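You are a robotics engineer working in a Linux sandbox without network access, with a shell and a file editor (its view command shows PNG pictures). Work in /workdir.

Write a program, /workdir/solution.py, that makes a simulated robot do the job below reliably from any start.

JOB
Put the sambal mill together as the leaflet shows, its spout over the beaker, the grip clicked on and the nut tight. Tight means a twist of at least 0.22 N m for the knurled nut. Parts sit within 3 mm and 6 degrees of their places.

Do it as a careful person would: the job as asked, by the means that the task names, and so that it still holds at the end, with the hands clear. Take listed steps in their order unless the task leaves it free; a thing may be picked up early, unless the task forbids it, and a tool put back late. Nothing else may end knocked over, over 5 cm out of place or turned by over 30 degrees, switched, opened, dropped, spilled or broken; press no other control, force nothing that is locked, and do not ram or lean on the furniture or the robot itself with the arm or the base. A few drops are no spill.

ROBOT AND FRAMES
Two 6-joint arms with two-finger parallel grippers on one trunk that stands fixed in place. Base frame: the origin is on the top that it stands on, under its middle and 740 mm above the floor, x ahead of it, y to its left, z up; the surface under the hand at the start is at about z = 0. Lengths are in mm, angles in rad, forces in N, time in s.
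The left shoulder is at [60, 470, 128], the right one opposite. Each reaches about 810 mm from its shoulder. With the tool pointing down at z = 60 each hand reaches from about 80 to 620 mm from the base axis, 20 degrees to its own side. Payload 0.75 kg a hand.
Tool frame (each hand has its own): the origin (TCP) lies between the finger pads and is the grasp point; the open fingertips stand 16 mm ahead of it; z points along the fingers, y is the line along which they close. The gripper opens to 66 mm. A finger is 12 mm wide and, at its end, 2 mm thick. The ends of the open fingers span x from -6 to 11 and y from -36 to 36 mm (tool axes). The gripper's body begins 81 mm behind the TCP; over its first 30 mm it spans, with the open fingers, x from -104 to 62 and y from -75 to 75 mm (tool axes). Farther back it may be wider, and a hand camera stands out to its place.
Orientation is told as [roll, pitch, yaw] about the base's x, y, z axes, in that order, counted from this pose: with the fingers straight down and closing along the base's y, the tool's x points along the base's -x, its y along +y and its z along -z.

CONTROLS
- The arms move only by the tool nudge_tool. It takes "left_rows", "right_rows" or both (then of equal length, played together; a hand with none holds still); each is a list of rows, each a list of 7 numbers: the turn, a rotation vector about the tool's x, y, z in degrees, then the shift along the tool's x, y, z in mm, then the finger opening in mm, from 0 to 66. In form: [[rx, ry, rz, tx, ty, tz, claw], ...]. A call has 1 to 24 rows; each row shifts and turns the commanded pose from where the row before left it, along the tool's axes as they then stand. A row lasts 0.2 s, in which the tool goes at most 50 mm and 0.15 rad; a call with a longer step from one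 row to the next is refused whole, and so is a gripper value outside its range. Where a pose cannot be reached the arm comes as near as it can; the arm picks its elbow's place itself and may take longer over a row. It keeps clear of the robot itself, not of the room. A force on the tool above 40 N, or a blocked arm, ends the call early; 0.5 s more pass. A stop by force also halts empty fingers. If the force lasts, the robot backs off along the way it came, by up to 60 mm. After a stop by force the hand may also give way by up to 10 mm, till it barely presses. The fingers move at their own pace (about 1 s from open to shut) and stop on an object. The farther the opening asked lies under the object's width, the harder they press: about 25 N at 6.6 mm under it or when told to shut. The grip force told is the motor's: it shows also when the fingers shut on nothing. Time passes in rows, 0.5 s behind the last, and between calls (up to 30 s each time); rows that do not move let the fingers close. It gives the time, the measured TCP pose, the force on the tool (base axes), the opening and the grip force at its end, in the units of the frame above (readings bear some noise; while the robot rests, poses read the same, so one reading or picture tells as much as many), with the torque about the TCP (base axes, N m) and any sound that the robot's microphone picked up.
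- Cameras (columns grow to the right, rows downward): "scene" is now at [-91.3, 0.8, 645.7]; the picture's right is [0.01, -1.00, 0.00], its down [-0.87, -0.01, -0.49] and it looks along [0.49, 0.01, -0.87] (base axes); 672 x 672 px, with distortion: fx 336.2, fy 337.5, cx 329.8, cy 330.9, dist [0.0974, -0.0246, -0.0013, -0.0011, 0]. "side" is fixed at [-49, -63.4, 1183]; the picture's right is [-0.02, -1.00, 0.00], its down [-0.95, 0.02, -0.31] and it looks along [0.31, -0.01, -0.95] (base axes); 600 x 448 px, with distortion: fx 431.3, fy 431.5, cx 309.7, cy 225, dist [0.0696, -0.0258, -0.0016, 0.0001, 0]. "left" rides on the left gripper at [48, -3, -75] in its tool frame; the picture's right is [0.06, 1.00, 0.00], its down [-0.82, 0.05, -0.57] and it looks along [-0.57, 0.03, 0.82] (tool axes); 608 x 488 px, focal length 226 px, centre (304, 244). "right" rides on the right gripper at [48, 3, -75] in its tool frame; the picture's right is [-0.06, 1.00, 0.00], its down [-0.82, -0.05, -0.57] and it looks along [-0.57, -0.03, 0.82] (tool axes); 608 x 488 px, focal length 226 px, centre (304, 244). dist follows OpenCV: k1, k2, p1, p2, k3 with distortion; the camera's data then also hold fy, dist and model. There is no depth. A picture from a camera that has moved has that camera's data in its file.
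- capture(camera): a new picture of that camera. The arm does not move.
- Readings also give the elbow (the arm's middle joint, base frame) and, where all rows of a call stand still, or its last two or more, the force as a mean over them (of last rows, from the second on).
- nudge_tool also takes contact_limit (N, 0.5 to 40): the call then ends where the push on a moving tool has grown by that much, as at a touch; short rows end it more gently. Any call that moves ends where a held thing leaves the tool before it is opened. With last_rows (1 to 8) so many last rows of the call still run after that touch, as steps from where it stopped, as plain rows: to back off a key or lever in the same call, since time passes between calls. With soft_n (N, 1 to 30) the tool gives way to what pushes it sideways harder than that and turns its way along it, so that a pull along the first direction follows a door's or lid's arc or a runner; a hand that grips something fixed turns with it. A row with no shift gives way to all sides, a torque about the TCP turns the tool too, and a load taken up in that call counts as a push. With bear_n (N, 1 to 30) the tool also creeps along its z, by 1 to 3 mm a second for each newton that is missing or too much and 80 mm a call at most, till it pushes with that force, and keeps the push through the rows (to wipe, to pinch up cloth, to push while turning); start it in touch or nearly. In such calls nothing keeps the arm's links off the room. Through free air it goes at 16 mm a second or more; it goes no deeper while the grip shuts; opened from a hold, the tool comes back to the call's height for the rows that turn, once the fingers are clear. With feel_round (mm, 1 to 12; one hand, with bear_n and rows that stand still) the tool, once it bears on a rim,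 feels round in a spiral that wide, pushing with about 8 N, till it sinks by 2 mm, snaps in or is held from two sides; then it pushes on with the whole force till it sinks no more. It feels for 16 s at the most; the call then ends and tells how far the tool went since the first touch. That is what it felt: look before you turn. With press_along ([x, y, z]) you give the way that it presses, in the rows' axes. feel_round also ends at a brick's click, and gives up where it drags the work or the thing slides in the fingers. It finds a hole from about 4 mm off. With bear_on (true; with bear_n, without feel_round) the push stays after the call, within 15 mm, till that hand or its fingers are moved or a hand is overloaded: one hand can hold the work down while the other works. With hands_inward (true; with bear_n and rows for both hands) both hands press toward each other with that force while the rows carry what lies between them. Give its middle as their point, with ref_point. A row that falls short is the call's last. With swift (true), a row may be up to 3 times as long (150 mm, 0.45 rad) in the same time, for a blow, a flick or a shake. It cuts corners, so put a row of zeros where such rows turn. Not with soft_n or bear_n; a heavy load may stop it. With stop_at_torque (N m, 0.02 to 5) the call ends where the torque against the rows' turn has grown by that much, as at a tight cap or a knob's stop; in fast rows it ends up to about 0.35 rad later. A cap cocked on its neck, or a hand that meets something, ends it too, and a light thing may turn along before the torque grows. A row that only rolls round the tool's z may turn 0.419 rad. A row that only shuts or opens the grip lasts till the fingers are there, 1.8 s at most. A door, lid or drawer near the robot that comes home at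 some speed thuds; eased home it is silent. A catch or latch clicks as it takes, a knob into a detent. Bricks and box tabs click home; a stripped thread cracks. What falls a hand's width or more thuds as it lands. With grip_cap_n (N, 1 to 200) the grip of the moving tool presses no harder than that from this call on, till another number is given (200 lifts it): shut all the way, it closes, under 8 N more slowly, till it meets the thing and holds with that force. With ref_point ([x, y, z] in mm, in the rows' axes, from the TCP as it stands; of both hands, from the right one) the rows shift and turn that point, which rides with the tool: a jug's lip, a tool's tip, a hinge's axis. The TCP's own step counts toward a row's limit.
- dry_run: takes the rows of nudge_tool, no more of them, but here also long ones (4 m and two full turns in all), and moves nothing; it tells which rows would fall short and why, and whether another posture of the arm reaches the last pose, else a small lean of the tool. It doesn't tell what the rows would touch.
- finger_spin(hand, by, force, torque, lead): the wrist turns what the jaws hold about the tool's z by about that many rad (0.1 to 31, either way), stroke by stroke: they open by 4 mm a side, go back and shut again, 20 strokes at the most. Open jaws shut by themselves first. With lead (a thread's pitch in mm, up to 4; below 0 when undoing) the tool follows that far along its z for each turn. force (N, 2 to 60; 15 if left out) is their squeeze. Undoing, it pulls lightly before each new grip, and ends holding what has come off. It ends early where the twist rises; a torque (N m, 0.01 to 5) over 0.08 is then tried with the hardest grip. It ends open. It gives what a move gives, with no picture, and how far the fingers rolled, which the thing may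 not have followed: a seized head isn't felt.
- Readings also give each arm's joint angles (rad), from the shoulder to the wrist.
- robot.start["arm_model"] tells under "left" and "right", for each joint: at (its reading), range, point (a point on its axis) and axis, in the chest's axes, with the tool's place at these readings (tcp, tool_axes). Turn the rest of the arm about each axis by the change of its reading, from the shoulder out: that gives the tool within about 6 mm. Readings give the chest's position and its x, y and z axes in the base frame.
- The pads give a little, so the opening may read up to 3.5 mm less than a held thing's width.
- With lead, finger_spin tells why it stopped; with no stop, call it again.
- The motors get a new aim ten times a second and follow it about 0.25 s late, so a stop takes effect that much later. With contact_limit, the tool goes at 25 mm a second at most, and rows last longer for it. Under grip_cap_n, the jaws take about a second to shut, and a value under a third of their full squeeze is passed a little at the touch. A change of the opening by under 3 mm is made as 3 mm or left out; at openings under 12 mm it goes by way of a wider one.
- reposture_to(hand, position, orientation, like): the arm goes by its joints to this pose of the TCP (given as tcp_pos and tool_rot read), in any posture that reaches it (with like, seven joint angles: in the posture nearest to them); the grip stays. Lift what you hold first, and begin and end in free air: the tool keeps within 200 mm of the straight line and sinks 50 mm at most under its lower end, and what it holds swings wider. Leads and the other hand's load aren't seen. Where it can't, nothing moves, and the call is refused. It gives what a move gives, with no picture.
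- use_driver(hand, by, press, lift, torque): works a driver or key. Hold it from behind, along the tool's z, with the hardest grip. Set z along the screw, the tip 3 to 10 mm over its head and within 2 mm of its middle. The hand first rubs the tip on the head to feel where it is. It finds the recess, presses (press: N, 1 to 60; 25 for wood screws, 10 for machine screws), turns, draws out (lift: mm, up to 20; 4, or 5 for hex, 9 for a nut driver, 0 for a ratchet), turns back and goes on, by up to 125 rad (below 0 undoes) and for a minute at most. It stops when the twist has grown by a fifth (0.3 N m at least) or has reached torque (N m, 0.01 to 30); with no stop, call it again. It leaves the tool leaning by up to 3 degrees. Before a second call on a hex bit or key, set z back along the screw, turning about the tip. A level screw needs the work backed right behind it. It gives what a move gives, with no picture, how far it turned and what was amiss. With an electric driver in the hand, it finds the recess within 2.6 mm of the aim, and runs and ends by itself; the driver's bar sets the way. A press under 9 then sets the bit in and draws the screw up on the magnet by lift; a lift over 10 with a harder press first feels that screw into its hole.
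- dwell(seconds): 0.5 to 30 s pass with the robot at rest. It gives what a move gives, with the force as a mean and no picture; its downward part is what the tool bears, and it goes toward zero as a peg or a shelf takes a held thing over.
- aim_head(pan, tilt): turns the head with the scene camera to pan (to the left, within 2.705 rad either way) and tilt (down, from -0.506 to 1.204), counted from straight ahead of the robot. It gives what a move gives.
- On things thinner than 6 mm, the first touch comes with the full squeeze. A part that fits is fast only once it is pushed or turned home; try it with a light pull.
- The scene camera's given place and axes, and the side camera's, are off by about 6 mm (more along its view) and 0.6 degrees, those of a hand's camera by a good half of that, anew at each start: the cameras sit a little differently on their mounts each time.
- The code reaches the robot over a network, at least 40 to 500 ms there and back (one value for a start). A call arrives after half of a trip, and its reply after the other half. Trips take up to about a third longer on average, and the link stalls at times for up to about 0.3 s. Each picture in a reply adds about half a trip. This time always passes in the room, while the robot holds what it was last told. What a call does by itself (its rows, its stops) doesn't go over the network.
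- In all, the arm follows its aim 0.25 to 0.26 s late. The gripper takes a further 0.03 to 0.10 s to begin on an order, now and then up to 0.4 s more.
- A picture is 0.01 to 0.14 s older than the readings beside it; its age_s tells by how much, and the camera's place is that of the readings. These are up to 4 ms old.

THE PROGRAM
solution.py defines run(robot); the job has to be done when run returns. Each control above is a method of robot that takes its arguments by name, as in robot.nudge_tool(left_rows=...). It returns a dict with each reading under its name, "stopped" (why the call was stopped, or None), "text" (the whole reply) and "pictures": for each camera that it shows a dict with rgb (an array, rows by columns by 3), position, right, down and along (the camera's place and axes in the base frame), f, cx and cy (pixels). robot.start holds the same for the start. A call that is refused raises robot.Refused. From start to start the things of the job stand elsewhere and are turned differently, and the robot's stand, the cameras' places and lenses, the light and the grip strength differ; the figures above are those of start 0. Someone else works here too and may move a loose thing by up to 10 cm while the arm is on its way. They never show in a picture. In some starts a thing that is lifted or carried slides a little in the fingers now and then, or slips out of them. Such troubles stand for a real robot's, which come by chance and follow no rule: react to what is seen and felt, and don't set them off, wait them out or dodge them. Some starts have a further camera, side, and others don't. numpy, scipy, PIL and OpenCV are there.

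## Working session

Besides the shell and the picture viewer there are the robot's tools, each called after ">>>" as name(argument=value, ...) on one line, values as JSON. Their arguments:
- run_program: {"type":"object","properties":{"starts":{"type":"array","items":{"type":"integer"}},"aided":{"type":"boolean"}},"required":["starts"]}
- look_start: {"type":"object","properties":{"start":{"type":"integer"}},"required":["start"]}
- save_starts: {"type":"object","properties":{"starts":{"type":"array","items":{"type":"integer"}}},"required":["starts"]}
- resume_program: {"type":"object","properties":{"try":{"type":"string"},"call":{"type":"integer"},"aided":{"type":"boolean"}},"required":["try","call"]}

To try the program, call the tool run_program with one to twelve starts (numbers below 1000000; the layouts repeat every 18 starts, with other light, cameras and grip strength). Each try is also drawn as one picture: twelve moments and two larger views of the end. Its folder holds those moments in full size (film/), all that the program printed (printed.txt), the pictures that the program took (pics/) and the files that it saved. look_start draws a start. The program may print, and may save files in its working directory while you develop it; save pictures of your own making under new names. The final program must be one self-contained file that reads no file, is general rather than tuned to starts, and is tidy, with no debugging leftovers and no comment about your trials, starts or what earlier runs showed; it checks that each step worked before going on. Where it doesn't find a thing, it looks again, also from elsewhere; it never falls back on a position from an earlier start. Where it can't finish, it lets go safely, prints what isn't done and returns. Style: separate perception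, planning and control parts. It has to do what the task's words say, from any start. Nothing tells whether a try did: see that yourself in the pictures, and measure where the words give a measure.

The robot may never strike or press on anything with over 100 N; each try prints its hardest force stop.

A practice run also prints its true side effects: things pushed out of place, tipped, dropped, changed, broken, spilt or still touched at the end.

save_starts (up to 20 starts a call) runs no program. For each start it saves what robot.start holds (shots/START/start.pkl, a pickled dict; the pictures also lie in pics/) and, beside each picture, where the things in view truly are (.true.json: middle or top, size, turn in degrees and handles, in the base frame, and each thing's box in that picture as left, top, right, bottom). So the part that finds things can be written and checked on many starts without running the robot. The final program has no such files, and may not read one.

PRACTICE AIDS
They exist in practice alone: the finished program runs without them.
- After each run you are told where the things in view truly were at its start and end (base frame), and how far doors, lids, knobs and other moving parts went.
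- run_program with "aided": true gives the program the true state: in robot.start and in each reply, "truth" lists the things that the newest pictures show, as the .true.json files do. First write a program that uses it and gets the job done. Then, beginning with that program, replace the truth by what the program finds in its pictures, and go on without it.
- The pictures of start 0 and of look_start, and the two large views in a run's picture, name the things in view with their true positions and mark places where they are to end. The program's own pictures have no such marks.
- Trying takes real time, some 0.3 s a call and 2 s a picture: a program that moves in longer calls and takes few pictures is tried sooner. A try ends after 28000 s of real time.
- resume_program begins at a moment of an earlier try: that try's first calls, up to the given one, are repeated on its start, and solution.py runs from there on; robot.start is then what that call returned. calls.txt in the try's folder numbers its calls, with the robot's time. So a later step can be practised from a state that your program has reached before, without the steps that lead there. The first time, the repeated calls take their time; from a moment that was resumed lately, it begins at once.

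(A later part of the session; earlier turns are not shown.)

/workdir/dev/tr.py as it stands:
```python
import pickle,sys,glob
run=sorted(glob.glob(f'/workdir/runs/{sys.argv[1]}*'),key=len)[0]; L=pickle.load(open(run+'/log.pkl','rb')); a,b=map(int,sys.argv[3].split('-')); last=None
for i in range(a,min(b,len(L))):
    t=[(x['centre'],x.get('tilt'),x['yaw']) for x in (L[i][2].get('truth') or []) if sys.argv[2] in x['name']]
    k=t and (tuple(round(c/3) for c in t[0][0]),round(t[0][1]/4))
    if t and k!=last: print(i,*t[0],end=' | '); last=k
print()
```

```bash
cd /workdir/dev; cat src/m_job.py
```

```text
# ======================================================================================================
# Control: the job
# ======================================================================================================

class Seat(NamedTuple):
    """Heights of a part's underside: when it has been put on, when it comes over the spindle's or pin's tip and
    when it meets what guides it; that guide's name, and the turn after which the part fits again (0: any)."""
    height: float
    entry: float
    tight: float
    guide: str
    period: int = 0


SEATS = {'beaker': Seat(PLATE_TOP, 15, 15, 'base'),
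         'pan': Seat(FLANGE_TOP, SPINDLE_TOP, BOSS_TOP, 'base', 360),
         'stone': Seat(74, SPINDLE_TOP, BOSS_TOP, 'base', 90),
         'spacer': Seat(87, SPINDLE_TOP, SPINDLE_TOP, 'spindle'),
         'runner': Seat(97, SPINDLE_TOP, SPINDLE_TOP, 'spindle'),
         'hopper': Seat(112, SPINDLE_TOP, 118, 'runner'),
         'crank': Seat(163.3, SPINDLE_TOP, SPINDLE_TOP - 14, 'spindle', 60),
         'spring': Seat(180.5, SPINDLE_TOP, SPINDLE_TOP, 'spindle'),
         'nut': Seat(207.5, SPINDLE_TOP, SPINDLE_TOP, 'spindle'),
         'grip': Seat(175.0, 198.3, 198.3, 'crank')}
TURNS_WITH = {'crank': 'runner', 'grip': 'crank'}
WEIGHTS = {'base': {'base': 2.0}, 'spindle': {}, 'runner': {'runner': 2.0},
           'crank': {'crank': 2.0, 'base': 0.3, 'spindle': 0.3}}
SPACER_DROP, APPROACH, MILL_RADIUS = 13.0, 26.0, 55.0
NUT_HOME, NUT_PITCH, NUT_PUSH, NUT_TWIST, NUT_DRAG = 198.5, 1.5, 4.0, 0.22, 0.17
GRIP_TOP, CLICK_FORCE = 48.0, 32.0
PARKED = {'left': frame((290, 480, 320), TOOL_DOWN), 'right': frame((290, -480, 320), TOOL_DOWN)}
SWEEP_SPOTS = ((470, 70), (120, 110), (380, 330), (160, 300))
ATTEMPTS = 10


class Job:
    """Takes the steps of the leaflet."""

    def __init__(self, robot):
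        self.robot, self.world, self.head_fix = robot, World(), np.eye(4)
        self.handled, self.worked_on, self.tried, self.offered = set(), set(), [], {}
        self.arms = {side: Arm(robot, side, self.world) for side in SHOULDERS}

    # ---- getting about -----------------------------------------------------------------------------------

    def obstacles(self, *but):
        return Obstacles(self.world.things(*but), self.world.clutter)

    def travel(self, arm, pose):
        """Takes an arm to a pose by a free way; the other arm is parked first."""
        for other in self.arms.values():
            if other is not arm:
                self.park(other)
        self.route(arm, pose)

    def route(self, arm, pose):
        bulk = Bulk(max(arm.claw, arm.width), load_corners(*arm.load[:2]) if arm.load else None)
        arm.go(*find_route(arm.side, arm.joints, joints_for(arm.side, pose), bulk, self.obstacles()))

    def park(self, arm):
        if np.linalg.norm(arm.pose[:3, 3] - PARKED[arm.side][:3, 3]) > 50:
            self.route(arm, PARKED[arm.side])

    def lift_clear(self, arm):
        """Lifts the hand straight up till it and its load are off the table or the mill."""
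        spot = (arm.pose @ arm.load.pose if arm.load else arm.pose)[:2, 3]
        low = min([carry(pose, shape.cloud)[:, 2].min() for shape, pose in arm.carried()], default=arm.pose[2, 3] - 20)
        on_mill = np.linalg.norm(spot - self.world.base[:2, 3]) < 110 and low > 60
        arm.rise((SPINDLE_TOP + APPROACH if on_mill else HOVER - 20) - low, 10.0)

    # ---- looking -----------------------------------------------------------------------------------------

    def head_view(self):
        for arm in self.arms.values():
            self.park(arm)
        view = View(self.robot.capture(camera='scene')['pictures']['scene'])
        view.pose = self.head_fix @ view.pose
        return view

    def hand_view(self, arm, target, distance):
        """A picture of the target from above by this hand's camera, or None where the arm can't get there."""
        choices = viewpoints(arm.side, target, arm.mount, self.obstacles(), distance, 262)
        if not choices:
            return None
        arm.claw = 66.0
        self.travel(arm, tool_pose(arm.side, min(choices, key=lambda joints: np.abs(joints - arm.joints).max())))
        return arm.look()

    def close_views(self, target):
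        """Up to three close pictures of a spot on the table by the handier arm, from sides that lie far apart."""
        for distance in (190, 260, 330):
            options = {arm: viewpoints(arm.side, target, arm.mount, self.obstacles(), distance, 80)
                       for arm in self.arms.values()}
            arm = max(options, key=lambda arm: len(options[arm]))
            if options[arm]:
                break
        poses = [tool_pose(arm.side, joints) for joints in options[arm]]
        eyes = np.array([carry(pose, arm.mount[:3, 3]) for pose in poses]).reshape(-1, 3)
        apart, arm.claw = eyes[:, 2] + 1000, 66.0
        for _ in poses[:3]:
            choice = int(np.argmax(apart))
            self.travel(arm, poses[choice])
            yield arm.look()
            apart = np.minimum(apart, np.linalg.norm(eyes - eyes[choice], axis=1))

    def calibrate(self, arm):
        """Shows the base to the hand's camera from four postures that differ widely."""
        world, visited = self.world, []
        middle = carry(world.base, (-20, 0, 60))
        choices = [joints for distance in (230, 300)
                   for joints in viewpoints(arm.side, middle, arm.mount, self.obstacles(), distance, 262)]
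        while world.calibration.count(arm.side) < 4:
            if len(visited) > 8 or not choices:
                raise Trouble(f'the {arm.side} camera does not find the base')
            apart = [min(np.linalg.norm((joints - other) * (3, 3, 3, 1, 2, 0.5)) for other in visited) if visited
                     else -np.abs(joints - arm.joints).max() for joints in choices]
            visited.append(choices[int(np.argmax(apart))])
            self.travel(arm, tool_pose(arm.side, visited[-1]))
            view, rough = arm.look(), world.calibration.count(arm.side) < 2
            doubt = doubt_from_camera(view.pose, world.base, *((10, 2.5) if rough else (4, 1)))
            fit = world.sight_mill(view, world.base, doubt, 70 if rough else 18)
            if fit and fit.length > 400:
                world.calibration.add(arm.side, arm.joints, arm.mount, view, fit)

    def get_bearings(self):
        """Finds the base and the leaflet, and calibrates both arms and the head camera on the base."""
        head, world = self.head_view(), self.world
        if not world.find_mill(head):
            raise Trouble('the base is not to be seen')
        seen = world.base
        for arm in self.arms.values():
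            self.calibrate(arm)
        fit = fit_shape(head, world.mill(), seen, doubt_from_camera(head.pose, world.base, 7, 0.6), ROBOT_BODY,
                        prior=world.base)
        self.head_fix = world.base @ inverse(fit.pose)

    def survey_table(self):
        world, view = self.world, self.head_view()
        world.survey(view, [part for part in SEATS if part not in world.fitted], True)
        world.clutter = find_clutter(view, world.things())

    def locate(self, name):
        """Looks for a part from the head, then on the base's plate, then all over the table. One that was lost right
        over its place is first looked for there."""
        world = self.world
        if name in self.offered and name in world.astray:
            self.seek_in_place(name)
            if name not in world.astray:
                return
        self.survey_table()
        if name not in world.loose:
            world.astray.add(name)
        if name not in world.astray:
            return
        if name not in world.loose and name in self.handled:
            world.seek_on_plate(self.mill_view((RING_X / 2, 0, PLATE_TOP))[0], name)
        for (arm, sign), (x, y) in product(zip(self.arms.values(), (1, -1)), SWEEP_SPOTS):
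            view = None if name in world.loose else self.hand_view(arm, np.array([x, sign * y, 0.0]), 330)
            if view:
                world.survey(view, [name], False)
        if name not in world.loose:
            raise Trouble(f'the {name} is nowhere to be seen')
        world.sight_fall(self.close_views(middle_of(name, world.loose[name])), name)
        self.offered.clear()

    def mill_views(self, spot):
        """By one hand after the other, a picture from above of a point given in the base's frame, and the base's
        pose as that picture has it."""
        spot = carry(self.world.base, spot)
        for arm in sorted(self.arms.values(), key=lambda arm: np.linalg.norm(SHOULDERS[arm.side] - spot)):
            view = self.hand_view(arm, spot, 170)
            if view:
                yield view, self.sight_mill(arm, view).pose

    def mill_view(self, spot):
        for sight in self.mill_views(spot):
            return sight
        raise Trouble('neither hand can look at the mill')

    def seek_in_place(self, name):
        """Looks whether a part that was lost has come to lie in its place. Pictures can't tell whether the beaker is
        in its ring or on it, so it is to be taken again."""
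        world, place = self.world, self.offered[name]
        for view, base in self.mill_views(carry(place, UP * 10)):
            if name not in ROUND:
                world.fitted[name] = place
                world.sight_turn(view, name, base, 45)
                place = world.fitted.pop(name)
            self.note_placed(view, name, base, place)
            if name not in world.astray:
                break
        if name == 'beaker' and name in world.fitted:
            world.loose[name] = world.base @ world.fitted.pop(name)

    def note_placed(self, view, name, base, place):
        """Notes a part as fitted where the picture shows it in its place, or as loose where it is stuck near it."""
        world, fit = self.world, self.world.sight_fitted(view, name, base, place)
        miss = step_between(place, fit.pose)
        say('PLACED', name, fit.score, miss)
        if fit.score < 0.4 or miss[2] < -10:
            world.astray.add(name)
            return
        world.astray.discard(name)
        world.loose.pop(name, None)
        if np.linalg.norm(miss[:2]) < 3.5 and miss[2] < 6 and np.linalg.norm(miss[3:5]) < 7:
            world.fitted[name] = standing(*place[:3, 3], yaw_of(fit.pose))
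        else:
            world.loose[name] = world.base @ fit.pose

    def sight_load(self, arm, view, doubt=(0.7, 0.3, 0.7, 0.7, 1.2, 0.7), needed=True):
        """Fits the part in the fingers anew."""
        name, held, _ = arm.load
        fit = seek_held(view, name, arm.pose, held, doubt, [(self.world.mill(), self.world.base)])
        say('held', name, fit.score, fit.length, step_between(arm.pose @ held, fit.pose))
        show(view, name, fit.pose, self.world.standing_fast())
        if fit.score > (0.3 if needed else 0.5):
            arm.load = arm.load._replace(pose=inverse(arm.pose) @ fit.pose)
        elif needed:
            raise Trouble(f'the {name} does not sit in the fingers as it should')

    def sight_mill(self, arm, view, before=None, guide='spindle'):
        """The mill's fit as this hand sees it from here, building on a fit made close by."""
        pose = before.pose if before else self.world.base
        doubt = 2 * before.covariance + doubt_from_camera(view.pose, pose, 0.4, 0.1) if before else \
            doubt_from_camera(view.pose, pose, 2.0, 0.5)
        fit = self.world.sight_mill(view, pose, doubt, 3 if before else 8, arm.carried(), **WEIGHTS[guide])
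        return fit or Fit(pose, 0.0, 0.0, doubt)

    # ---- taking ------------------------------------------------------------------------------------------

    def places(self, name):
        """Each pose in the base's frame in which the part may be put on."""
        seat, fitted = SEATS[name], self.world.fitted
        place = frame((RING_X * (name == 'beaker'), 0, seat.height))
        if name == 'crank':
            place = standing(0, 0, seat.height, yaw_of(fitted['runner']) + 30)
        if name == 'grip':
            place = frame(carry(fitted['crank'], (CRANK_LENGTH, 0, seat.height - SEATS['crank'].height)))
        return spun(place, range(0, 360, seat.period or 15))

    def approach(self, name, plan):
        """Plans the part's move and looks at it from above, till plan and picture agree. A part that has fallen
        over is to be tipped back first."""
        world, tried = self.world, self.tried
        world.astray.add(name)
        for _ in range(3):
            planned = world.loose[name]
            move = (plan_righting if fall_of(name, planned) else plan)(name, planned, self.obstacles(name), tried)
            say('plan', name, move.side, move.cost, move.final, joints_for(move.side, planned @ move.hold.pose),
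                joints_for(move.side, move.goal @ move.hold.pose), move.hold[1:4], move.hold.fall)
            arm, hand = self.arms[move.side], planned @ move.hold.pose
            arm.claw, self.tried = move.hold.opening, tried + [hand]
            shown = partial(arm.would_show, carry(planned, SHAPES[name].cloud))
            self.travel(arm, lookout(arm.side, hand, LOOKS[name][1], shown, self.obstacles()))
            world.sight_loose(arm.look(), name, 25)
            change = step_between(planned, world.loose[name])
            if np.linalg.norm(change[:2]) < 9 and abs(change[5]) < 8:
                break
        return move

    def take(self, arm, name, hold):
        """Grasps a part with this hold and lifts it."""
        world = self.world
        self.route(arm, shifted(world.loose[name] @ hold.pose, UP * 45))
        arm.reach(shifted(world.loose[name] @ hold.pose, UP * 30))
        world.sight_loose(arm.look(), name, 5)
        pose = world.loose[name]
        target = carry(pose @ hold.pose, FINGERTIPS)
        if arm.descend(FINGERTIPS, target) > 6:
            raise Trouble(f'something is in the way of the fingers at the {name}')
        arm.ease_off()
        say('at', target - carry(arm.pose, FINGERTIPS), step_between(arm.pose, pose @ hold.pose)[3:])
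        held = inverse(arm.pose) @ pose
        held[1, 3] = inverse(hold.pose)[1, 3]
        arm.grip(0.0)
        say('width', arm.width, arm.read('grip_force'))
        if not max(hold.width - 5, 0.8) < arm.width < hold.width + 6:
            raise Trouble(f'the fingers missed the {name}')
        arm.load = Load(name, held, hold)
        self.handled.add(name)
        self.offered.clear()
        for either in self.arms.values():
            either.clicked = False
        del world.loose[name]
        away = carry(pose, SHAPES[name].cloud)[:, :2] - world.base[:2, 3]
        overhang = MILL_RADIUS + 12 - np.linalg.norm(away, axis=1).min()
        if 'pan' in world.fitted and 0 < overhang < 25:
            arm.glide(UP * 12)
            arm.glide(np.r_[unit(away.mean(0)) * (overhang + 4), 0])
        self.lift_clear(arm)
        self.sight_load(arm, arm.look(), (1.5, 0.6, 1.5, 1.5, 2.5, 1.5))
< truncated lines 292-319 >
...e)
        say('over', step_between(arm.pose, hand))
        if np.linalg.norm(step_between(arm.pose, hand)[3:]) > 1.2:
            arm.reach(hand)
        arm.glide((hand - arm.pose)[:3, 3] * (1, 1, 0))
        return mill, place

    def work_down(self, arm, target, enough, push=3.5):
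        """Lowers the load toward the target, wiggling it where it sticks; tells whether it came near enough."""
        origin, keyed = arm.load.pose[:3, 3], bool(SEATS[arm.load.name].period)
        left = arm.descend(origin, target, False, push, 4.0)
        for radius, twist in ((3.5, 5.0), (4.5, 8.0), (5.5, 13.0)):
            say('left', left - enough, arm.read('contact_force'))
            if left < enough:
                break
            arm.wiggle(origin, radius, twist * keyed)
            left = arm.descend(origin, target, False, push, 4.0)
        return left < enough

    def thread_on(self, arm, place, mill):
        """Brings the load onto what guides it; tells whether it went on."""
        seat = SEATS[arm.load.name]

        def spot(height):
            return carry(mill.pose, np.r_[place[:2, 3], height])

        if seat.entry - seat.tight > APPROACH:
            if arm.descend(arm.load.pose[:3, 3], spot(seat.tight + APPROACH), stride=14.0) > 5:
                return False
            view = arm.look()
            self.sight_load(arm, view)
            mill.covariance = mill.covariance + doubt_from_camera(view.pose, mill.pose, 0.5, 0.1)
            mill.pose = self.sight_mill(arm, view, mill, seat.guide).pose
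        arm.descend(arm.load.pose[:3, 3], spot(seat.tight + 0.5))
        say('aimed', step_between(arm.pose @ arm.load.pose, mill.pose @ frame(np.r_[place[:2, 3], seat.tight], place[:3, :3])))
        depth = min(8.0, seat.tight - seat.height)
        return self.work_down(arm, spot(seat.tight - depth - 1), 1 + depth / 2)

    def seat(self, arm, place, mill):
        """Slides the load down to its place; tells whether it is found to sit there."""
        name, origin, height = arm.load.name, arm.load.pose[:3, 3], mill.pose[2, 3] / 2 + place[2, 3]
        leeway = np.clip((SEATS[name].tight - SEATS[name].height) / 2, 3.5, 7.0)
        bottom = np.r_[carry(arm.pose, origin)[:2], height]
        if name == 'spacer':
            return arm.descend(origin, bottom + UP * (SPACER_DROP + 3), push=8.0, stride=14.0) < 8
        arm.descend(origin, bottom + UP * (16 if name == 'crank' else 4), push=8.0, stride=14.0)
        self.work_down(arm, bottom - UP * 5, 5 + 0.7 * leeway, 3.5 if arm.load.hold.width < 5 else 5.0)
        if name != 'spring':
            self.sight_load(arm, arm.look(), (1.5, 0.5, 1.5, 2, 3, 1.5), False)
        pose = arm.pose @ arm.load.pose
        arm.ease_off()
        say('SEAT', name, pose[2, 3] - height, step_between(mill.pose @ place, pose))
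        return pose[2, 3] - height < leeway and (angle_between(pose[:3, 2], UP) < 6 or name not in ('beaker', 'hopper'))

    def let_go(self, arm):
        """Opens the fingers and lifts the hand off; from a part that was tipped back they are drawn out first."""
        hold, arm.load = arm.load.hold, None
        arm.grip(hold.let_go)
        if hold.fall:
            arm.glide(-25 * arm.pose[:3, 2], 5.0)
        self.lift_clear(arm)

    def put(self, arm, goal):
        """Fits the load to the mill and looks whether it has stayed in place."""
        name, world = arm.load.name, self.world
        place = min(self.places(name), key=lambda other: abs(wrap(yaw_of(world.base @ other) - yaw_of(goal))))
        for _ in range(3):
            mill, place = self.bring_over(arm, place)
            self.offered[name] = place
            if self.thread_on(arm, place, mill) and self.seat(arm, place, mill):
                break
            self.lift_clear(arm)
        else:
            self.tried.append(goal @ arm.load.hold.pose)
            raise Trouble(f'the {name} does not go on')
        place = world.fitted[name] = standing(*place[:3, 3], yaw_of(inverse(mill.pose) @ arm.pose @ arm.load.pose))
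        self.let_go(arm)
        for step in (45, 25):
            back = shifted(arm.pose, -unit(arm.pose[:3, 2] * (1, 1, 0)) * step)
            if is_free(arm.side, back, arm.claw, self.obstacles(), 14):
                self.route(arm, back)
                break
        view = arm.look()
        base = self.sight_mill(arm, view).pose
        del world.fitted[name]
        self.note_placed(view, name, base, place)

    def set_down(self, arm, goal):
        """Puts the load on the table: level where the hand can turn so, else with the hand as it took it."""
        name, held, hold = arm.load
        self.offered.clear()
        if not Access(self.obstacles(), HOVER, 3.0).rate(arm.side, goal @ inverse(held), hold.let_go):
            held = inverse(hold.pose)
        self.travel(arm, shifted(goal @ inverse(held), UP * (HOVER - 20)))
        arm.descend(held[:3, 3], goal[:3, 3] + UP * 4, stride=14.0)
        arm.descend(held[:3, 3], goal[:3, 3] - UP * 8, False)
        arm.ease_off()
        self.world.loose[name] = goal
        if not hold.fall:
            self.world.astray.discard(name)
        self.let_go(arm)

    # ---- the steps ---------------------------------------------------------------------------------------

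    def handle(self, name, plan):
        """Takes a part and makes the move that the planner gives for it."""
        move = self.approach(name, plan)
        arm = self.arms[move.side]
        self.take(arm, name, move.hold)
        (self.put if move.final else self.set_down)(arm, move.goal)

    def make_room(self):
        """Lays aside each part that would be out of reach once the pan and the hopper are on the mill."""
        world, order = self.world, list(SEATS)
        self.survey_table()
        for index, name in enumerate(order):
            built = [(SHAPES[part], shifted(world.base, UP * SEATS[part].height))
                     for part in ('pan', 'hopper') if part in order[:index]]
            later = Obstacles(world.things(*order[:index + 1]) + built, world.clutter)
            if name in world.loose and name not in world.astray and \
                    would_be_shut_in(name, world.loose[name], self.obstacles(name), later):
                self.handle(name, plan_shift)

    def fit(self, name):
        """Puts a part on the mill, if need be by way of a handier place on the table."""
        world, seat, drop = self.world, SEATS[name], SPACER_DROP * (name == 'spacer')
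        if meets_robot(name, world.base @ self.places(name)[0]):
            raise Hopeless(f"the {name}'s place is taken up by the robot's own body")
        for _ in range(4):
            if name not in world.fitted:
                if name in TURNS_WITH:
                    view, base = self.mill_view(UP * SEATS['spring'].height)
                    world.sight_turn(view, TURNS_WITH[name], base, 30 if name == 'crank' else 180)
                self.locate(name)
            if name not in world.fitted:
                goals = [(0.0, shifted(world.base @ place, UP * drop)) for place in self.places(name)]
                self.handle(name, partial(plan_move, goals=goals, rise=seat.entry + APPROACH + 6 - seat.height - drop))
        if name not in world.fitted:
            raise Trouble(f'the {name} does not stay in its place')
        self.tried.clear()

    def work_on(self, name):
        """Where a hand has been at a fitted part before, looks whether it is still there and fits it anew if not."""
        if name in self.worked_on and name in self.world.fitted:
            place = self.world.fitted[name]
            view, base = self.mill_view(carry(place, UP * 10))
            del self.world.fitted[name]
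            self.note_placed(view, name, base, place)
        self.fit(name)
        self.worked_on.add(name)

    def idle_stroke(self, arm, poses):
        """The torques that the joints' own friction shows at every second pose of a stroke with open fingers."""
        arm.reach(poses[0])
        torques = []
        for last in range(2, len(poses), 2):
            arm.sweep(poses[last - 2:last + 1])
            torques.append(arm.read('torque')[2])
        arm.sweep(poses[::-1])
        return torques

    def turn_nut(self, arm, poses, idle, push):
        """One stroke; gives the twist at every second pose. Slipping fingers stray from the nut, which ends it.
        A push is raised as far as is needed to keep the nut down on the thread."""
        arm.reach(poses[0])
        level = arm.pose[2, 3]
        arm.grip(0.0)
        if abs(arm.width - NUT_WIDTH) > 4:
            raise Trouble('the fingers missed the nut')
        offset, twists = step_between(arm.pose, poses[0]), []
        for last, friction in zip(range(2, len(poses), 2), idle):
            ran = arm.sweep(poses[last - 2:last + 1], push)
            twists.append(arm.read('torque')[2] - friction)
            if push and arm.pose[2, 3] > level + 1:
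                push = min(push + 2.0, 11.0)
            stray = np.linalg.norm((step_between(arm.pose, poses[last]) - offset)[:2])
            say('  piece', twists[-1], stray, arm.pose[2, 3] - level, push, arm.width, arm.read('contact_force'), level=2)
            hard = np.count_nonzero(np.greater(twists, NUT_DRAG))
            if not ran or hard > 3 or stray > (4.5 if hard else 11):
                break
        arm.grip(NUT_WIDTH + 14)
        if ran and stray < 11:
            arm.sweep(poses[last::-1])
        else:
            arm.rise(25)
            self.route(arm, shifted(poses[0], UP * 25))
        return twists

    def tighten(self):
        """Screws the nut down and turns on till it has withstood more than the twist asked for in several strokes."""
        self.work_on('nut')
        world = self.world
        stroke = plan_stroke(carry(world.base, UP * SPINDLE_TOP), self.obstacles('nut'))
        arm, height = self.arms[stroke.side], world.fitted['nut'][2, 3]
        poses = stroke.poses(carry(world.base, UP * (height + 40)))
        arm.claw = NUT_WIDTH + 14
        self.travel(arm, poses[len(poses) // 2])
        base = self.sight_mill(arm, arm.look()).pose
        poses = stroke.poses(carry(base, UP * (height + 25)))
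        self.route(arm, poses[0])
        idle, peaks = np.mean([self.idle_stroke(arm, poses) for _ in range(2)], 0), []
        say('idle', idle)
        for _ in range(int(1.5 * (SEATS['nut'].height - NUT_HOME) / NUT_PITCH * 360 / (15 * len(idle))) + 14):
            starting = height > SEATS['nut'].height - 1.5 * NUT_PITCH
            twists = self.turn_nut(arm, stroke.poses(carry(base, UP * height)), idle, NUT_PUSH * starting)
            say('stroke', height, np.array(twists))
            height = max(height - NUT_PITCH * 15 / 360 * np.count_nonzero(np.less(twists, NUT_TWIST)), NUT_HOME)
            world.fitted['nut'] = frame(UP * height)
            peaks = peaks + [max(twists)] if twists[-1] > NUT_DRAG or len(twists) < len(idle) else []
            if np.count_nonzero(np.greater(peaks, NUT_TWIST + 0.07)) > 4 or len(peaks) > 11:
                break
        self.lift_clear(arm)
        say('TWIST', np.array(peaks), level=0)
        if np.count_nonzero(np.greater(peaks, NUT_TWIST + 0.02)) < 2:
            raise Trouble('the nut does not get tight')
        if height > NUT_HOME + 2.5:
            raise Trouble('the nut has jammed above its place')

    def click_on(self):
        """Presses on the grip with shut fingers, ever harder, till it is heard to click."""
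        self.work_on('grip')
        world, place = self.world, self.world.fitted['grip']
        if any(arm.clicked for arm in self.arms.values()):
            return
        top = carry(world.base @ place, UP * GRIP_TOP)
        side, pose = plan_press(top, self.obstacles())
        arm, tips = self.arms[side], carry(inverse(pose), top)
        arm.claw = 66.0
        self.travel(arm, shifted(pose, UP * 45))
        arm.reach(shifted(pose, UP * 30))
        view = arm.look()
        base = self.sight_mill(arm, view, guide='crank').pose
        fit = world.sight_fitted(view, 'grip', base, place)
        top = carry(base @ (fit.pose if fit.score > 0.4 else place), UP * GRIP_TOP)
        arm.grip(0.0)
        arm.descend(tips, top + UP * 2)
        arm.descend(tips, top - UP * 12, False)
        force = 0.0
        while force < CLICK_FORCE and not arm.clicked and carry(arm.pose, tips)[2] > top[2] - 14:
            force += 4.0
            ran = arm.press(tips, 4.0)
            say('press', force, arm.read('contact_force'), carry(arm.pose, tips) - top, arm.clicked)
            if not ran:
                force = 0.0
                break
        arm.press(tips, -force)
        arm.rise(40)
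        if not arm.clicked:
            raise Trouble('the grip has not clicked')

    def recover(self):
        """Puts down what the hands hold and lifts them clear."""
        for arm in self.arms.values():
            if not arm.load and arm.claw < arm.width + 3:
                arm.grip(min(arm.width + 14, 66.0))
            self.lift_clear(arm)
            if arm.load:
                name, _, hold = arm.load
                self.set_down(arm, resting_place(arm.side, name, hold, self.obstacles(), arm.pose[:2, 3]))

    def persist(self, step):
        """Takes a step, starting over where it does not work out."""
        for attempt in range(ATTEMPTS):
            try:
                if attempt:
                    self.recover()
                return step()
            except (Trouble, self.robot.Refused) as trouble:
                print(f'Setback: {trouble}.')
                say('TROUBLE', trouble)
                post_mortem(self, f't{STATE["calls"]}', False)  # DEV
                last = trouble
        raise Hopeless(last)

    def withdraw(self):
        """Lets go of everything, as gently as can be, and parks both arms."""
        for step in (self.recover, *(partial(self.retire, arm) for arm in self.arms.values())):
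            try:
                step()
            except (Trouble, self.robot.Refused) as trouble:
                print(f'While withdrawing: {trouble}.')

    def retire(self, arm):
        if arm.load:
            self.let_go(arm)
        self.park(arm)

    def steps(self):
        """The leaflet's steps in their order, by name."""
        steps = {'find the base': self.get_bearings, 'make room': self.make_room}
        for name in SEATS:
            steps[f'fit the {name}'] = partial(self.fit, name)
            if name == 'nut':
                steps['tighten the nut'] = self.tighten
        return {**steps, 'click the grip on': self.click_on}


def run(robot):
    job = Job(robot)
    left = job.steps()
    try:
        for name, step in list(left.items()):
            job.persist(step)
            del left[name]
        print('The mill is put together.')
    except Exception as trouble:
        print(f'Stopped: {trouble}. Not done: {", ".join(left)}.')
    job.withdraw()
```

```bash
cd /workdir/dev; sed -n 288,322p src/m_job.py; echo ------; cat src/e_world.py
```

```text
            arm.glide(UP * 12)
            arm.glide(np.r_[unit(away.mean(0)) * (overhang + 4), 0])
        self.lift_clear(arm)
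        self.sight_load(arm, arm.look(), (1.5, 0.6, 1.5, 1.5, 2.5, 1.5))

    # ---- placing -----------------------------------------------------------------------------------------

    def bring_over(self, arm, place):
        """Brings the load over its place on the mill and looks at both; gives the mill's fit and the place."""
        name, seat, world, mill = arm.load.name, SEATS[arm.load.name], self.world, None

        def above(base):
            return base @ shifted(place, UP * (seat.entry + APPROACH - place[2, 3])) @ inverse(arm.load.pose)

        shifts = [np.zeros(3)]
        if seat.guide in ('spindle', 'crank'):
            shifts = side_looks(arm.side, arm.view, arm.mount, above(world.base), arm.load,
                                carry(world.base, np.r_[place[:2, 3], seat.entry]), self.obstacles())
        for shift in shifts:
            hand = shifted(above(mill.pose if mill else world.base), shift)
            if joint_room(joints_for(arm.side, hand)) < -4:
                raise Trouble(f'the {name} has turned too far in the fingers')
            if mill is None:
                self.travel(arm, shifted(hand, UP * 6))
            arm.reach(hand)
            view = arm.look()
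            self.sight_load(arm, view)
            if name == 'grip' and mill is None:
                world.sight_turn(view, 'crank', self.sight_mill(arm, view).pose, 10, arm.carried())
                place = frame(self.places(name)[0][:3, 3], place[:3, :3])
            mill = self.sight_mill(arm, view, mill, seat.guide)
        hand = above(mill.pose)
        say('over', step_between(arm.pose, hand))
        if np.linalg.norm(step_between(arm.pose, hand)[3:]) > 1.2:
            arm.reach(hand)
------
# ======================================================================================================
# Perception: what is where
# ======================================================================================================

class World:
    """What is known of the things: loose parts in the robot's frame, fitted ones in the frame of the mill's base.
    Parts that have gone astray may have fallen over."""

    def __init__(self):
        self.calibration = Calibration(standing(0, 0))
        self.furniture, self.clutter = list(ROBOT_BODY), np.zeros((0, 3))
        self.fitted, self.loose, self.merits, self.missed, self.astray = {}, {}, {}, [], set()

    @property
    def base(self):
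        return self.calibration.base

    def standing_fast(self, *but):
        """(shape, pose) of the furniture and of the mill as far as it is built."""
        return self.furniture + [(SHAPES[name], self.base @ pose) for name, pose in self.fitted.items()
                                 if name not in but]

    def lying_loose(self, *but):
        return [(SHAPES[name], pose) for name, pose in self.loose.items() if name not in but]

    def things(self, *but):
        return self.standing_fast(*but) + self.lying_loose(*but)

    def mill(self, **weights):
        """The mill as one shape. Fitted parts have some play, so their edges count little unless asked for."""
        weights = {'base': 1.0, 'spindle': 2.0, **weights}
        return Group([(SHAPES[name], pose, weights.get(name, 0.3)) for name, pose in self.fitted.items()])

    def find_mill(self, view):
        """Finds the bare base and the leaflet in a picture of the whole table; tells whether the base is there."""
        fit = find_base(view)
        if fit is not None:
            self.calibration = Calibration(fit.pose)
            self.fitted = {'base': np.eye(4), 'spindle': np.eye(4)}
            leaflet = find_leaflet(view, fit.pose)
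            self.furniture = ROBOT_BODY + ([] if leaflet is None else [(SHAPES['leaflet'], leaflet)])
        return fit is not None

    def sight_mill(self, view, pose, doubt, reach, others=(), **weights):
        """Fits the mill within reach of a pose: first its body, then with the spindle, which is thin enough to be
        mistaken by its own width."""
        others, body = [*ROBOT_BODY[:2], *self.lying_loose(), *others], self.mill(**{**weights, 'spindle': 0.0})
        far = reach > 20
        fit = seek_shape(view, body, spun(pose, (-5, 0, 5) if far else (0,)), doubt, reach, others, 6 if far else 2)
        fit = fit_shape(view, body, fit.pose, doubt, others, (1.3, 1.0, 0.9), pose)
        fit = probe_shape(view, self.mill(**weights), fit.pose, 9 * fit.covariance, doubt, others, pose)
        say('mill', fit.score, fit.length, 'tip', carry(fit.pose, UP * SPINDLE_TOP) - carry(pose, UP * SPINDLE_TOP), step_between(pose, fit.pose)[3:])
        show(view, 'mill', fit.pose, others, self.fitted)
        return fit if fit.score > 0.4 and fit.length > 120 else None

    def survey(self, view, names, from_afar):
        """Brings the places of the named parts up to date from a picture. From afar, a part is not believed to be
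        where a close look has failed to find it."""
        search, found = Search(view, self.standing_fast() + self.lying_loose(*names)), []
        for name in names:
            if name in self.loose:
                if name in self.astray or search.shown(name, self.loose[name]) < 0.6:
                    continue
                found.append(search.recheck(name, self.loose[name]))
                if found[-1][0] > max(0.75 * self.merits.get(name, 0.0), 0.35):
                    continue
            found += search.sightings(name, FALLS.get(name, ()) if name in self.astray else ())
        found = [(merit, name, pose) for merit, name, pose in found if not (from_afar and self.ruled_out(name, pose))]
        for name, (merit, pose) in share_out(found).items():
            say('  seen', name, merit, pose[:3, 3], level=2)
            self.loose[name], self.merits[name] = settled(name, pose, view.eye), merit

    def seek_on_plate(self, view, name):
        """Looks for a lost part on the base's plate, where it may be perched on the ring, a bolt or the rim."""
        spots = [self.base @ frame((x, y, PLATE_TOP)) for x in (-105, -50, 5) for y in (-45, 0, 45)]
        fits = [seek_resting(view, name, spot @ at_rest(name, fall), 28, self.things(name), PERCHED_DOUBT)
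                for spot in spots for fall in (None, *FALLS.get(name, ()))]
        fits.append(seek_askew(view, name, self.base @ frame((RING_X, 0, 0)), 60, self.things(name)))
        search = Search(view, self.things(name, 'base'))
        merits = [search.merit(name, fit) * (not self.ruled_out(name, fit.pose)) for fit in fits]
        say('PLATE', np.sort(merits)[::-1][:5])
        if max(merits) > 0.35:
            self.loose[name] = fits[int(np.argmax(merits))].pose

    def ruled_out(self, name, pose):
        middle = middle_of(name, pose)[:2]
        return any(name == other and np.linalg.norm(middle - spot) < 15 for other, spot in self.missed)

    def rule_out(self, name):
        """Notes for later searches that a part is not at the place where it seemed to be."""
        self.missed.append((name, middle_of(name, self.loose.pop(name))[:2]))
        raise Trouble(f'the {name} is not where it seemed to be')

    def tell_from_twin(self, name, view, fit):
        """Makes sure that a fit in a close picture has found the part and not its twin."""
        if name in TWINS and not fall_of(name, fit.pose):
            twin = TWINS[name]
            rival = seek_resting(view, twin, standing(*fit.pose[:2, 3]), 15, self.things(name, twin), CLOSE_DOUBT)
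            say('twin', name, fit.evidence, rival.evidence)
            if rival.evidence > fit.evidence:
                self.loose[twin], self.merits[twin] = standing(*rival.pose[:2, 3], 0, yaw_of(rival.pose)), 0.0
                self.rule_out(name)

    def sight_fall(self, views, name):
        """Tells from close pictures which way up a part lies that had gone astray; it takes no more of them than
        it needs."""
        x, y, _ = middle_of(name, self.loose[name])
        under = np.vstack([(0, 0), circle(LOOKS[name][1], 5.0)]) + (x, y)
        on_plate = SHAPES['base'].holds(carry(inverse(self.base), np.c_[under, np.full(len(under), PLATE_TOP / 2)]))
        spot, doubt = standing(x, y, PLATE_TOP * on_plate[0]), PERCHED_DOUBT if on_plate.any() else CLOSE_DOUBT
        others, seen, guesses = self.things(name), [], []
        for view in views:
            fits = [seek_resting(view, name, spot @ at_rest(name, fall), 28, others, doubt)
                    for fall in (None, *FALLS.get(name, ()))]
            if on_plate.any():
                fits.append(seek_askew(view, name, standing(x, y, 0, yaw_of(fits[0].pose)), 28, others))
            say('FALL', name, [fit.score for fit in fits], [fit.evidence for fit in fits])
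            for fit in fits: show(view, name, fit.pose, others)  # DEV
            seen.append(view)
            guesses += [fit.pose for fit in fits]
            if fits[0].score > 0.7 and fits[0].evidence >= 1.3 * max([fit.evidence for fit in fits[1:]], default=0):
                break
        weighed = [[seek_shape(view, SHAPES[name], [guess], doubt, 8, others, 2) for view in seen] for guess in guesses]
        say('WEIGHED', [sum(fit.evidence for fit in fits) for fits in weighed])
        fits = max(weighed, key=lambda fits: sum(fit.evidence for fit in fits), default=[])
        if sum(fit.score - 0.42 for fit in fits) <= 0:
            self.rule_out(name)
        self.tell_from_twin(name, *max(zip(seen, fits), key=lambda sight: sight[1].evidence))
        pose = fits[0].pose
        level = aligning(pose[:3, :3] @ at_rest(name, fall_of(name, pose))[2, :3], UP)
        self.loose[name] = pose if on_plate.any() else frame(pose[:3, 3], level @ pose[:3, :3])

    def sight_loose(self, view, name, reach):
        """Fits a loose part within reach of its known place and notes the fit."""
        start, others, doubt = self.loose[name], self.things(name), CLOSE_DOUBT
        fit = seek_resting(view, name, start, reach, others, doubt) if reach > 10 else \
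            seek_shape(view, SHAPES[name], [start], doubt, reach, others, keep=2)
        fit = probe_shape(view, SHAPES[name], fit.pose, np.diag(np.square((1, 1, 1, 0.2, 0.2, 4))), doubt, others,
                          tries=100, keep=2)
        spin = rotvec(fit.pose[:3, :3] @ start[:3, :3].T)[2]
        period = symmetry(name, start)
        pose = frame(fit.pose[:3, 3], turn('z', wrap(spin, period) if period else 0) @ start[:3, :3])
        pose = settled(name, pose, view.eye)
        say('part', name, fit.score, fit.length, step_between(start, pose), np.sqrt(np.diag(fit.covariance))[:3])
        show(view, name, fit.pose, others)
        if fit.score < 0.34:
            del self.loose[name]
            raise Trouble(f'the {name} is not where it was')
        self.loose[name] = pose
        if reach > 10:
            self.tell_from_twin(name, view, fit)

    def sight_turn(self, view, name, base, span, others=()):
        """Notes how a fitted part is turned about the spindle, within that span of how it was."""
        others = [(SHAPES[other], base @ pose) for other, pose in self.fitted.items() if other != name] + list(others)
        shape, place, doubt = SHAPES[name], self.fitted[name], (0.7, 0.7, 1.2, 0.7, 0.7, 3)
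        centred = fit_shape(view, shape, base @ place, doubt, others, (1.5, 1.2, 0.9)).pose
        starts = spun(centred, np.arange(-span, span, 2.5))
        starts.sort(key=lambda start: -Trace(view, shape, start, others).score(start, 1.0))
        fit = max((fit_shape(view, shape, start, doubt, others, (1.5, 1.2, 0.9, 0.9)) for start in starts[:4]),
                  key=lambda entry: entry.evidence)
        yaw = yaw_of(inverse(base) @ fit.pose)
        say('turn', name, fit.score, fit.length, wrap(yaw - yaw_of(place)))
        show(view, name, fit.pose, others)
        if fit.score > 0.5 and fit.length > 150:
            self.fitted[name] = standing(*place[:3, 3], yaw)

    def sight_fitted(self, view, name, base, place):
        """Fits a part in its place on the mill, or stuck near it; the fit's pose is in the base's frame.
        The spacer drops down by itself; its edges are like those of the boss under it, so its colour must tell."""
        others = [(SHAPES[other], base @ pose) for other, pose in self.fitted.items() if other != name]
        scatter, doubt = np.diag(np.square((1, 1, 2, 1, 1, 4))), (1.2, 1.2, 3, 2, 2, 5)
        fits = [probe_shape(view, SHAPES[name], shifted(base @ place, UP * lift), scatter, doubt, others,
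                            tries=80, keep=2) for lift in ((0,) if name == 'spacer' else (0, 6, 12))]
        fit = max(fits, key=lambda entry: entry.score + 0.04 * (entry is fits[0]))
        if fit.score < 0.6 and name in ('pan', 'stone', 'hopper', 'crank'):
            askew = seek_askew(view, name, base @ place, 12, others)
            say('askew', askew.score, askew.length, step_between(base @ place, askew.pose))
            fit = askew if askew.score > max(fit.score + 0.12, 0.5) else fit
        top = shifted(fit.pose, UP * 10)
        if name == 'spacer' and yellowness(view, top, 7.5) < yellowness(view, top, 20) + 0.09:
            fit.score = 0.0
        say('fitted', name, [entry.score for entry in fits], fit.length, step_between(base @ place, fit.pose), np.sqrt(np.diag(fit.covariance)))
        show(view, name, fit.pose, others)
        fit.pose = inverse(base) @ (without_spin(fit.pose, base @ place) if name in ROUND else fit.pose)
        return fit
```

```bash
cd /workdir/dev; cat t_fault.py; grep -n "askew\|PLACED\|TROUBLE\|DROP\|FAULT" ../runs/051_start0/log.txt | cut -c1-200 | head -80
```

```text
RESUME, STEPS = None, []
def run(robot):
    robot = Rec(robot); STATE['quiet'] = 1; job = Job(robot); out = []
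    rng = np.random.default_rng(int(abs(robot.start['left_tcp_pos'][0]) * 100))
    todo = {n: [('offered', int(rng.integers(0, 14)))] for n in SEATS}
    todo['beaker'] = [('near', int(rng.integers(25, 75))), ('offered', int(rng.integers(0, 3)))]
    for n in ('spacer', 'spring', 'nut', 'runner'): todo[n] = []
    class Faulty:
        Refused = robot.Refused
        def __init__(s, arm): s.arm, s.count = arm, 0
        def __getattr__(s, n): return getattr(robot, n)
        def nudge_tool(s, **kw):
            arm = s.arm; rows = kw[arm.side + '_rows']; first = None
            if arm.load and todo.get(arm.load.name):
                name = arm.load.name; kind, k = todo[name][0]
                if kind == 'offered' and name in job.offered:
                    s.count += 1
                    if s.count > k: first = 0
                if kind == 'near':
                    pose, goal = arm.command, (job.world.base @ job.places(name)[0])[:2, 3]
                    for i, r in enumerate(rows):
                        pose = pose @ frame(r[3:6], from_rotvec(r[:3]))
                        if np.linalg.norm((pose @ arm.load.pose)[:2, 3] - goal) < k:
                            first = i; del rows[i + 1:]; rows += [[0, 0, 0, 0, 0, 0, 0] for _ in range(3)]; rows[i][6] = 0; first = i + 1; del rows[24:]; arm.unsure = True; break
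                if first is not None:
                    todo[name].pop(0); s.count = 0
                    for r in rows[first:]: r[6] = min(66, arm.width + 12)
                    out.append(f"{name}:{kind}{k}@{STATE['calls']}"); say('INJECT', name, kind, k)
                    reply = robot.nudge_tool(**kw)
                    reply = robot.nudge_tool(**{arm.side + '_rows': [[0, 0, 0, 0, 0, 0, 0.0]] * 3})
                    arm._note(reply); arm.command = arm.reading; arm.unsure = True; arm.load = None
                    raise Trouble(f'injected {name}')
            else: s.count = 0
            return robot.nudge_tool(**kw)
    for arm in job.arms.values(): arm.robot = Faulty(arm)
    try:
        for name, step in job.steps().items():
            if name == 'fit the spring': break
            job.persist(step); checkpoint(job, name.split()[-1]); robot.save()
        job.withdraw()
    except Exception:
        post_mortem(job)
    print(' '.join(out)); robot.save()
62:[48] TROUBLE injected beaker
107:[56] TROUBLE the beaker is not where it seemed to be
169:[89] TROUBLE injected beaker
202:[96] PLACED beaker 0.77 [ 0.45 -0.13 4.86 -2.4 -1. -0. ]
246:[134] PLACED beaker 0.65 [ 0.56 -0.25 1.29 -0.59 -0.35 -0. ]
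285:[162] TROUBLE injected pan
318:[168] askew 0.72 982.01 [ 0.22 -0.18 11.43 -2.25 -18.34 0.09]
320:[168] PLACED pan 0.72 [ 0.19 -0.18 11.43 -2.26 -18.34 0.08]
342:[187] TROUBLE the left arm was held up
456:[268] askew 0.60 731.67 [ 1.66 0.89 1.91 -0.02 -9.05 1.6 ]
458:[268] PLACED pan 0.59 [ 0.93 -0.17 -0.8 -0.83 -2.06 0.26]
506:[306] TROUBLE injected stone
540:[313] PLACED stone 0.81 [-0.2 -0.13 -1.99 0.39 -0.93 1.95]
610:[371] PLACED spacer 0.82 [-0.32 -0.49 0.37 -1. -0.18 0. ]
686:[435] PLACED runner 0.56 [-0.11 0.11 0.18 -0.13 0.36 -5.83]
723:[467] TROUBLE injected hopper
756:[476] askew 0.70 1102.63 [ 2.03 -6.52 3.37 18.53 6.39 -1.14]
758:[476] PLACED hopper 0.70 [ 2.05 -6.52 3.35 18.59 6.19 -0. ]
820:[530] PLACED hopper 0.88 [ 0.56 0.93 -1.24 0.16 -0.07 -0. ]
853:[555] TROUBLE the crank has turned too far in the fingers
931:[613] TROUBLE injected crank
968:[622] askew 0.61 463.27 [-1.97 1.11 13.97 15.67 4.25 -2.45]
970:[622] PLACED crank 0.61 [-1.9 1.08 13.98 15.66 4.26 -2.52]
1034:[677] PLACED crank 0.66 [-0.36 0.23 1.39 2.78 0.88 0.61]
```

```bash
cd /workdir/dev; python tr.py 051_start0 pan 160-270 | awk 'NR%3==1' | head -40; for s in 5 6 7 8 10; do echo == $s; grep "askew\|PLACED\|TROUBLE" ../runs/051_start$s/log.txt | cut -c1-130 | grep -v "spacer\|runner" | head -30; done
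```

```text
160 [329.0, 30.0, 238.0] 1 -89.0 | 161 [325.0, 30.0, 91.0] 19 -91.0 | 184 [323.0, 31.0, 92.0] 20 -92.0 | 185 [323.0, 35.0, 100.0] 19 -92.0 | 187 [322.0, 38.0, 108.0] 23 -96.0 | 188 [322.0, 36.0, 257.0] 23 -96.0 | 189 [322.0, 36.0, 270.0] 22 -96.0 | 190 [306.0, 168.0, 85.0] 5 -69.0 | 191 [304.0, 169.0, 76.0] 5 -69.0 | 192 [303.0, 172.0, 62.0] 5 -70.0 | 193 [303.0, 172.0, 47.0] 5 -70.0 | 194 [303.0, 172.0, 36.0] 5 -70.0 | 195 [303.0, 174.0, 27.0] 5 -69.0 | 196 [303.0, 172.0, 22.0] 5 -70.0 | 197 [303.0, 173.0, 20.0] 5 -70.0 | 198 [303.0, 172.0, 18.0] 4 -70.0 | 200 [303.0, 172.0, 16.0] 3 -70.0 | 201 [303.0, 172.0, 16.0] 2 -71.0 | 204 [302.0, 174.0, 14.0] 0 -70.0 | 224 [299.0, 174.0, 14.0] 0 -73.0 | 225 [296.0, 180.0, 72.0] 1 -73.0 | 226 [295.0, 180.0, 82.0] 1 -73.0 | 227 [296.0, 180.0, 82.0] 1 -73.0 | 228 [328.0, 30.0, 258.0] 1 -92.0 | 229 [330.0, 31.0, 252.0] 1 -91.0 | 233 [329.0, 31.0, 236.0] 1 -92.0 | 234 [328.0, 32.0, 222.0] 1 -92.0 | 235 [329.0, 32.0, 211.0] 0 -92.0 | 236 [329.0, 33.0, 199.0] 0 -92.0 | 237 [328.0, 33.0, 188.0] 1 -91.0 | 238 [328.0, 32.0, 178.0] 1 -91.0 | 239 [329.0, 31.0, 165.0] 1 -91.0 | 240 [328.0, 32.0, 151.0] 1 -91.0 | 241 [328.0, 32.0, 142.0] 1 -91.0 | 242 [328.0, 32.0, 137.0] 1 -91.0 | 243 [328.0, 32.0, 134.0] 1 -91.0 | 244 [328.0, 32.0, 130.0] 1 -91.0 | 246 [327.0, 32.0, 126.0] 1 -91.0 | 247 [327.0, 32.0, 124.0] 1 -91.0 | 249 [328.0, 30.0, 117.0] 1 -91.0 | 250 [328.0, 31.0, 111.0] 1 -92.0 | 251 [328.0, 32.0, 106.0] 1 -92.0 | 252 [329.0, 32.0, 103.0] 1 -92.0 | 253 [329.0, 31.0, 102.0] 1 -92.0 | 254 [329.0, 32.0, 100.0] 1 -92.0 | 255 [329.0, 31.0, 99.0] 2 -92.0 | 256 [328.0, 31.0, 94.0] 2 -92.0 | 257 [328.0, 31.0, 91.0] 2 -92.0 | 258 [328.0, 31.0, 88.0] 2 -92.0 | 260 [328.0, 31.0, 85.0] 2 -92.0 | 264 [329.0, 31.0, 84.0] 0 -91.0 | 
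== 5
[46] TROUBLE injected beaker
[86] TROUBLE injected beaker
[93] PLACED beaker 0.89 [ 0.85 0.09 1.87 -0.64 0.14 0. ]
[132] PLACED beaker 0.83 [ 0.52 0.39 0.81 0.25 -0.65 -0. ]
[161] TROUBLE injected pan
[167] askew 0.61 1092.11 [ 0.63 -4.74 13.27 24.64 3.27 -1.73]
[167] PLACED pan 0.61 [ 0.6 -4.75 13.27 24.65 3.13 -1.73]
[182] TROUBLE something is in the way of the fingers at the pan
[189] askew 0.61 1031.52 [ 0.91 -5.05 13.39 25.44 6.25 -9.47]
[189] PLACED pan 0.61 [ 0.93 -5.08 13.38 25.44 6.1 -9.56]
[198] TROUBLE something is in the way of the fingers at the pan
[206] askew 0.37 1172.98 [ 0.95 0.76 15.26 12.41 3.62 0.15]
[206] PLACED pan 0.29 [ 0.3 -0.11 13.73 4.58 2.72 2.48]
[209] askew 0.52 1323.71 [ 0.47 -5.11 14.39 24.75 6.77 -3.27]
[209] PLACED pan 0.52 [ 0.52 -5.09 14.39 24.76 6.66 -3.41]
[232] TROUBLE the pan has turned too far in the fingers
[313] PLACED pan 0.73 [ 0.58 -0.28 -0.68 -0.13 -1.15 -1.98]
[348] TROUBLE injected stone
[355] PLACED stone 0.83 [ 0.4 0.01 2.46 -2.14 -3.08 0.53]
[509] TROUBLE injected hopper
[517] askew 0.87 1153.84 [ -6.7 -1.07 3.48 1.5 -19.22 0.44]
[517] PLACED hopper 0.87 [ -6.7 -1.02 3.5 1.48 -19.22 -0. ]
[570] PLACED hopper 0.89 [ 0.05 -0.34 -0.24 -0.06 -0.01 -0. ]
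[600] TROUBLE injected crank
[610] askew 0.29 815.61 [-7.49 -2.96 16.26 3.56 25.37 4.88]
[610] PLACED crank 0.17 [ 3.39 1.35 -3.88 -1.46 1.37 -0.53]
[613] askew 0.30 512.68 [-8.69 -0.7 -0.54 1.75 23.3 10.62]
[613] PLACED crank 0.18 [-0.73 0. -1.36 1.29 -0.24 6.16]
[629] TROUBLE the crank is not where it seemed to be
[636] askew 0.28 877.46 [ 2.69 -8.27 19.46 -19.86 -2.73 10.85]
== 6
[46] TROUBLE injected beaker
[119] TROUBLE injected beaker
[126] PLACED beaker 0.89 [ 1.26 -0.49 1.24 0.52 0.34 -0. ]
[166] PLACED beaker 0.81 [ 0.75 0.49 0.69 0.43 -0.63 -0. ]
[196] TROUBLE injected pan
[202] askew 0.51 993.90 [ -4.26 -12.22 4.21 -16.42 10.28 1.25]
[202] PLACED pan 0.48 [-1.22 -3.55 10.98 4.76 0.7 -2.55]
[255] TROUBLE the pan has turned too far in the fingers
[335] PLACED pan 0.66 [ 1.01 0.26 -1.55 0.96 -0.89 -0.11]
[366] TROUBLE injected stone
[373] PLACED stone 0.87 [ 0.32 0.49 -0.54 0.54 -0.82 -0.52]
[518] TROUBLE injected hopper
[526] askew 0.89 1151.68 [ -7.22 -0.37 3.6 0.41 -18.46 0.16]
[526] PLACED hopper 0.89 [ -7.2 -0.39 3.64 0.5 -18.46 0. ]
[578] PLACED hopper 0.91 [-0.09 -0.29 -0.29 -0.01 -0.03 0. ]
[611] TROUBLE injected crank
[620] askew 0.69 893.15 [ 2.02 -3.49 17.38 -13. -9.56 1.94]
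[620] PLACED crank 0.69 [ 2.1 -3.45 17.38 -12.95 -9.61 2. ]
[675] PLACED crank 0.71 [ 0.28 -0.31 1.93 -3.62 -0.73 0.1 ]
== 7
[48] TROUBLE injected beaker
[86] TROUBLE injected beaker
[95] PLACED beaker 0.21 [ 0.73 -1.04 1.95 3.97 1.69 0. ]
[98] PLACED beaker 0.22 [ 0.4 -1.07 2.56 -0.79 -0.96 0. ]
[100] TROUBLE the beaker is not where it seemed to be
[104] PLACED beaker 0.17 [-0.92 -0.41 1.7 2.53 0.96 -0. ]
[107] PLACED beaker 0.22 [ 0.47 -1.06 3.24 0.33 -0.63 -0. ]
[127] TROUBLE something is in the way of the fingers at the beaker
[149] TROUBLE something is in the way of the fingers at the beaker
[172] TROUBLE something is in the way of the fingers at the beaker
[196] TROUBLE something is in the way of the fingers at the beaker
[217] TROUBLE the beaker is not where it was
[242] TROUBLE something is in the way of the fingers at the beaker
[268] TROUBLE something is in the way of the fingers at the beaker
== 8
[46] TROUBLE injected beaker
[80] TROUBLE injected beaker
[87] PLACED beaker 0.90 [ 0.18 -0.2 2.55 -0.61 0.48 0. ]
[127] PLACED beaker 0.90 [ 1.22 -0.25 -0.05 -0.32 -1.38 -0. ]
[160] TROUBLE injected pan
[168] askew 0.76 1320.79 [ 0.24 -3.22 12.6 21.41 -0.18 -3.21]
[168] PLACED pan 0.76 [ 0.25 -3.2 12.61 21.41 -0.18 -3.21]
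[188] TROUBLE the pan has slipped out of the fingers
[211] TROUBLE the pan is not where it seemed to be
[235] TROUBLE the pan is not where it seemed to be
[259] TROUBLE the pan is not where it seemed to be
[287] TROUBLE the pan is not where it seemed to be
[310] TROUBLE the pan is not where it seemed to be
[334] TROUBLE the pan is not where it seemed to be
[358] TROUBLE the pan is not where it seemed to be
[382] TROUBLE the pan is not where it seemed to be
== 10
[47] TROUBLE injected beaker
[125] TROUBLE injected beaker
[132] PLACED beaker 0.82 [ 0.92 -1.6 4.92 -1.59 -1.56 -0. ]
[171] PLACED beaker 0.80 [ 1.43 0.14 0.84 0.01 -1.48 0. ]
[213] TROUBLE injected pan
[220] askew 0.51 980.03 [ 4.78 0.33 11.96 -7.76 24.13 -3.75]
[220] PLACED pan 0.51 [ 4.85 0.38 11.93 -8.26 23.98 -3.59]
[241] TROUBLE the pan has slipped out of the fingers
[266] TROUBLE the pan is not where it seemed to be
[286] TROUBLE the pan is not where it seemed to be
[307] TROUBLE the pan is not where it seemed to be
[328] TROUBLE the pan is not where it seemed to be
[350] TROUBLE the pan is not where it seemed to be
[372] TROUBLE the pan is not where it seemed to be
[396] TROUBLE the pan is not where it seemed to be
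[416] TROUBLE the pan is not where it seemed to be
```

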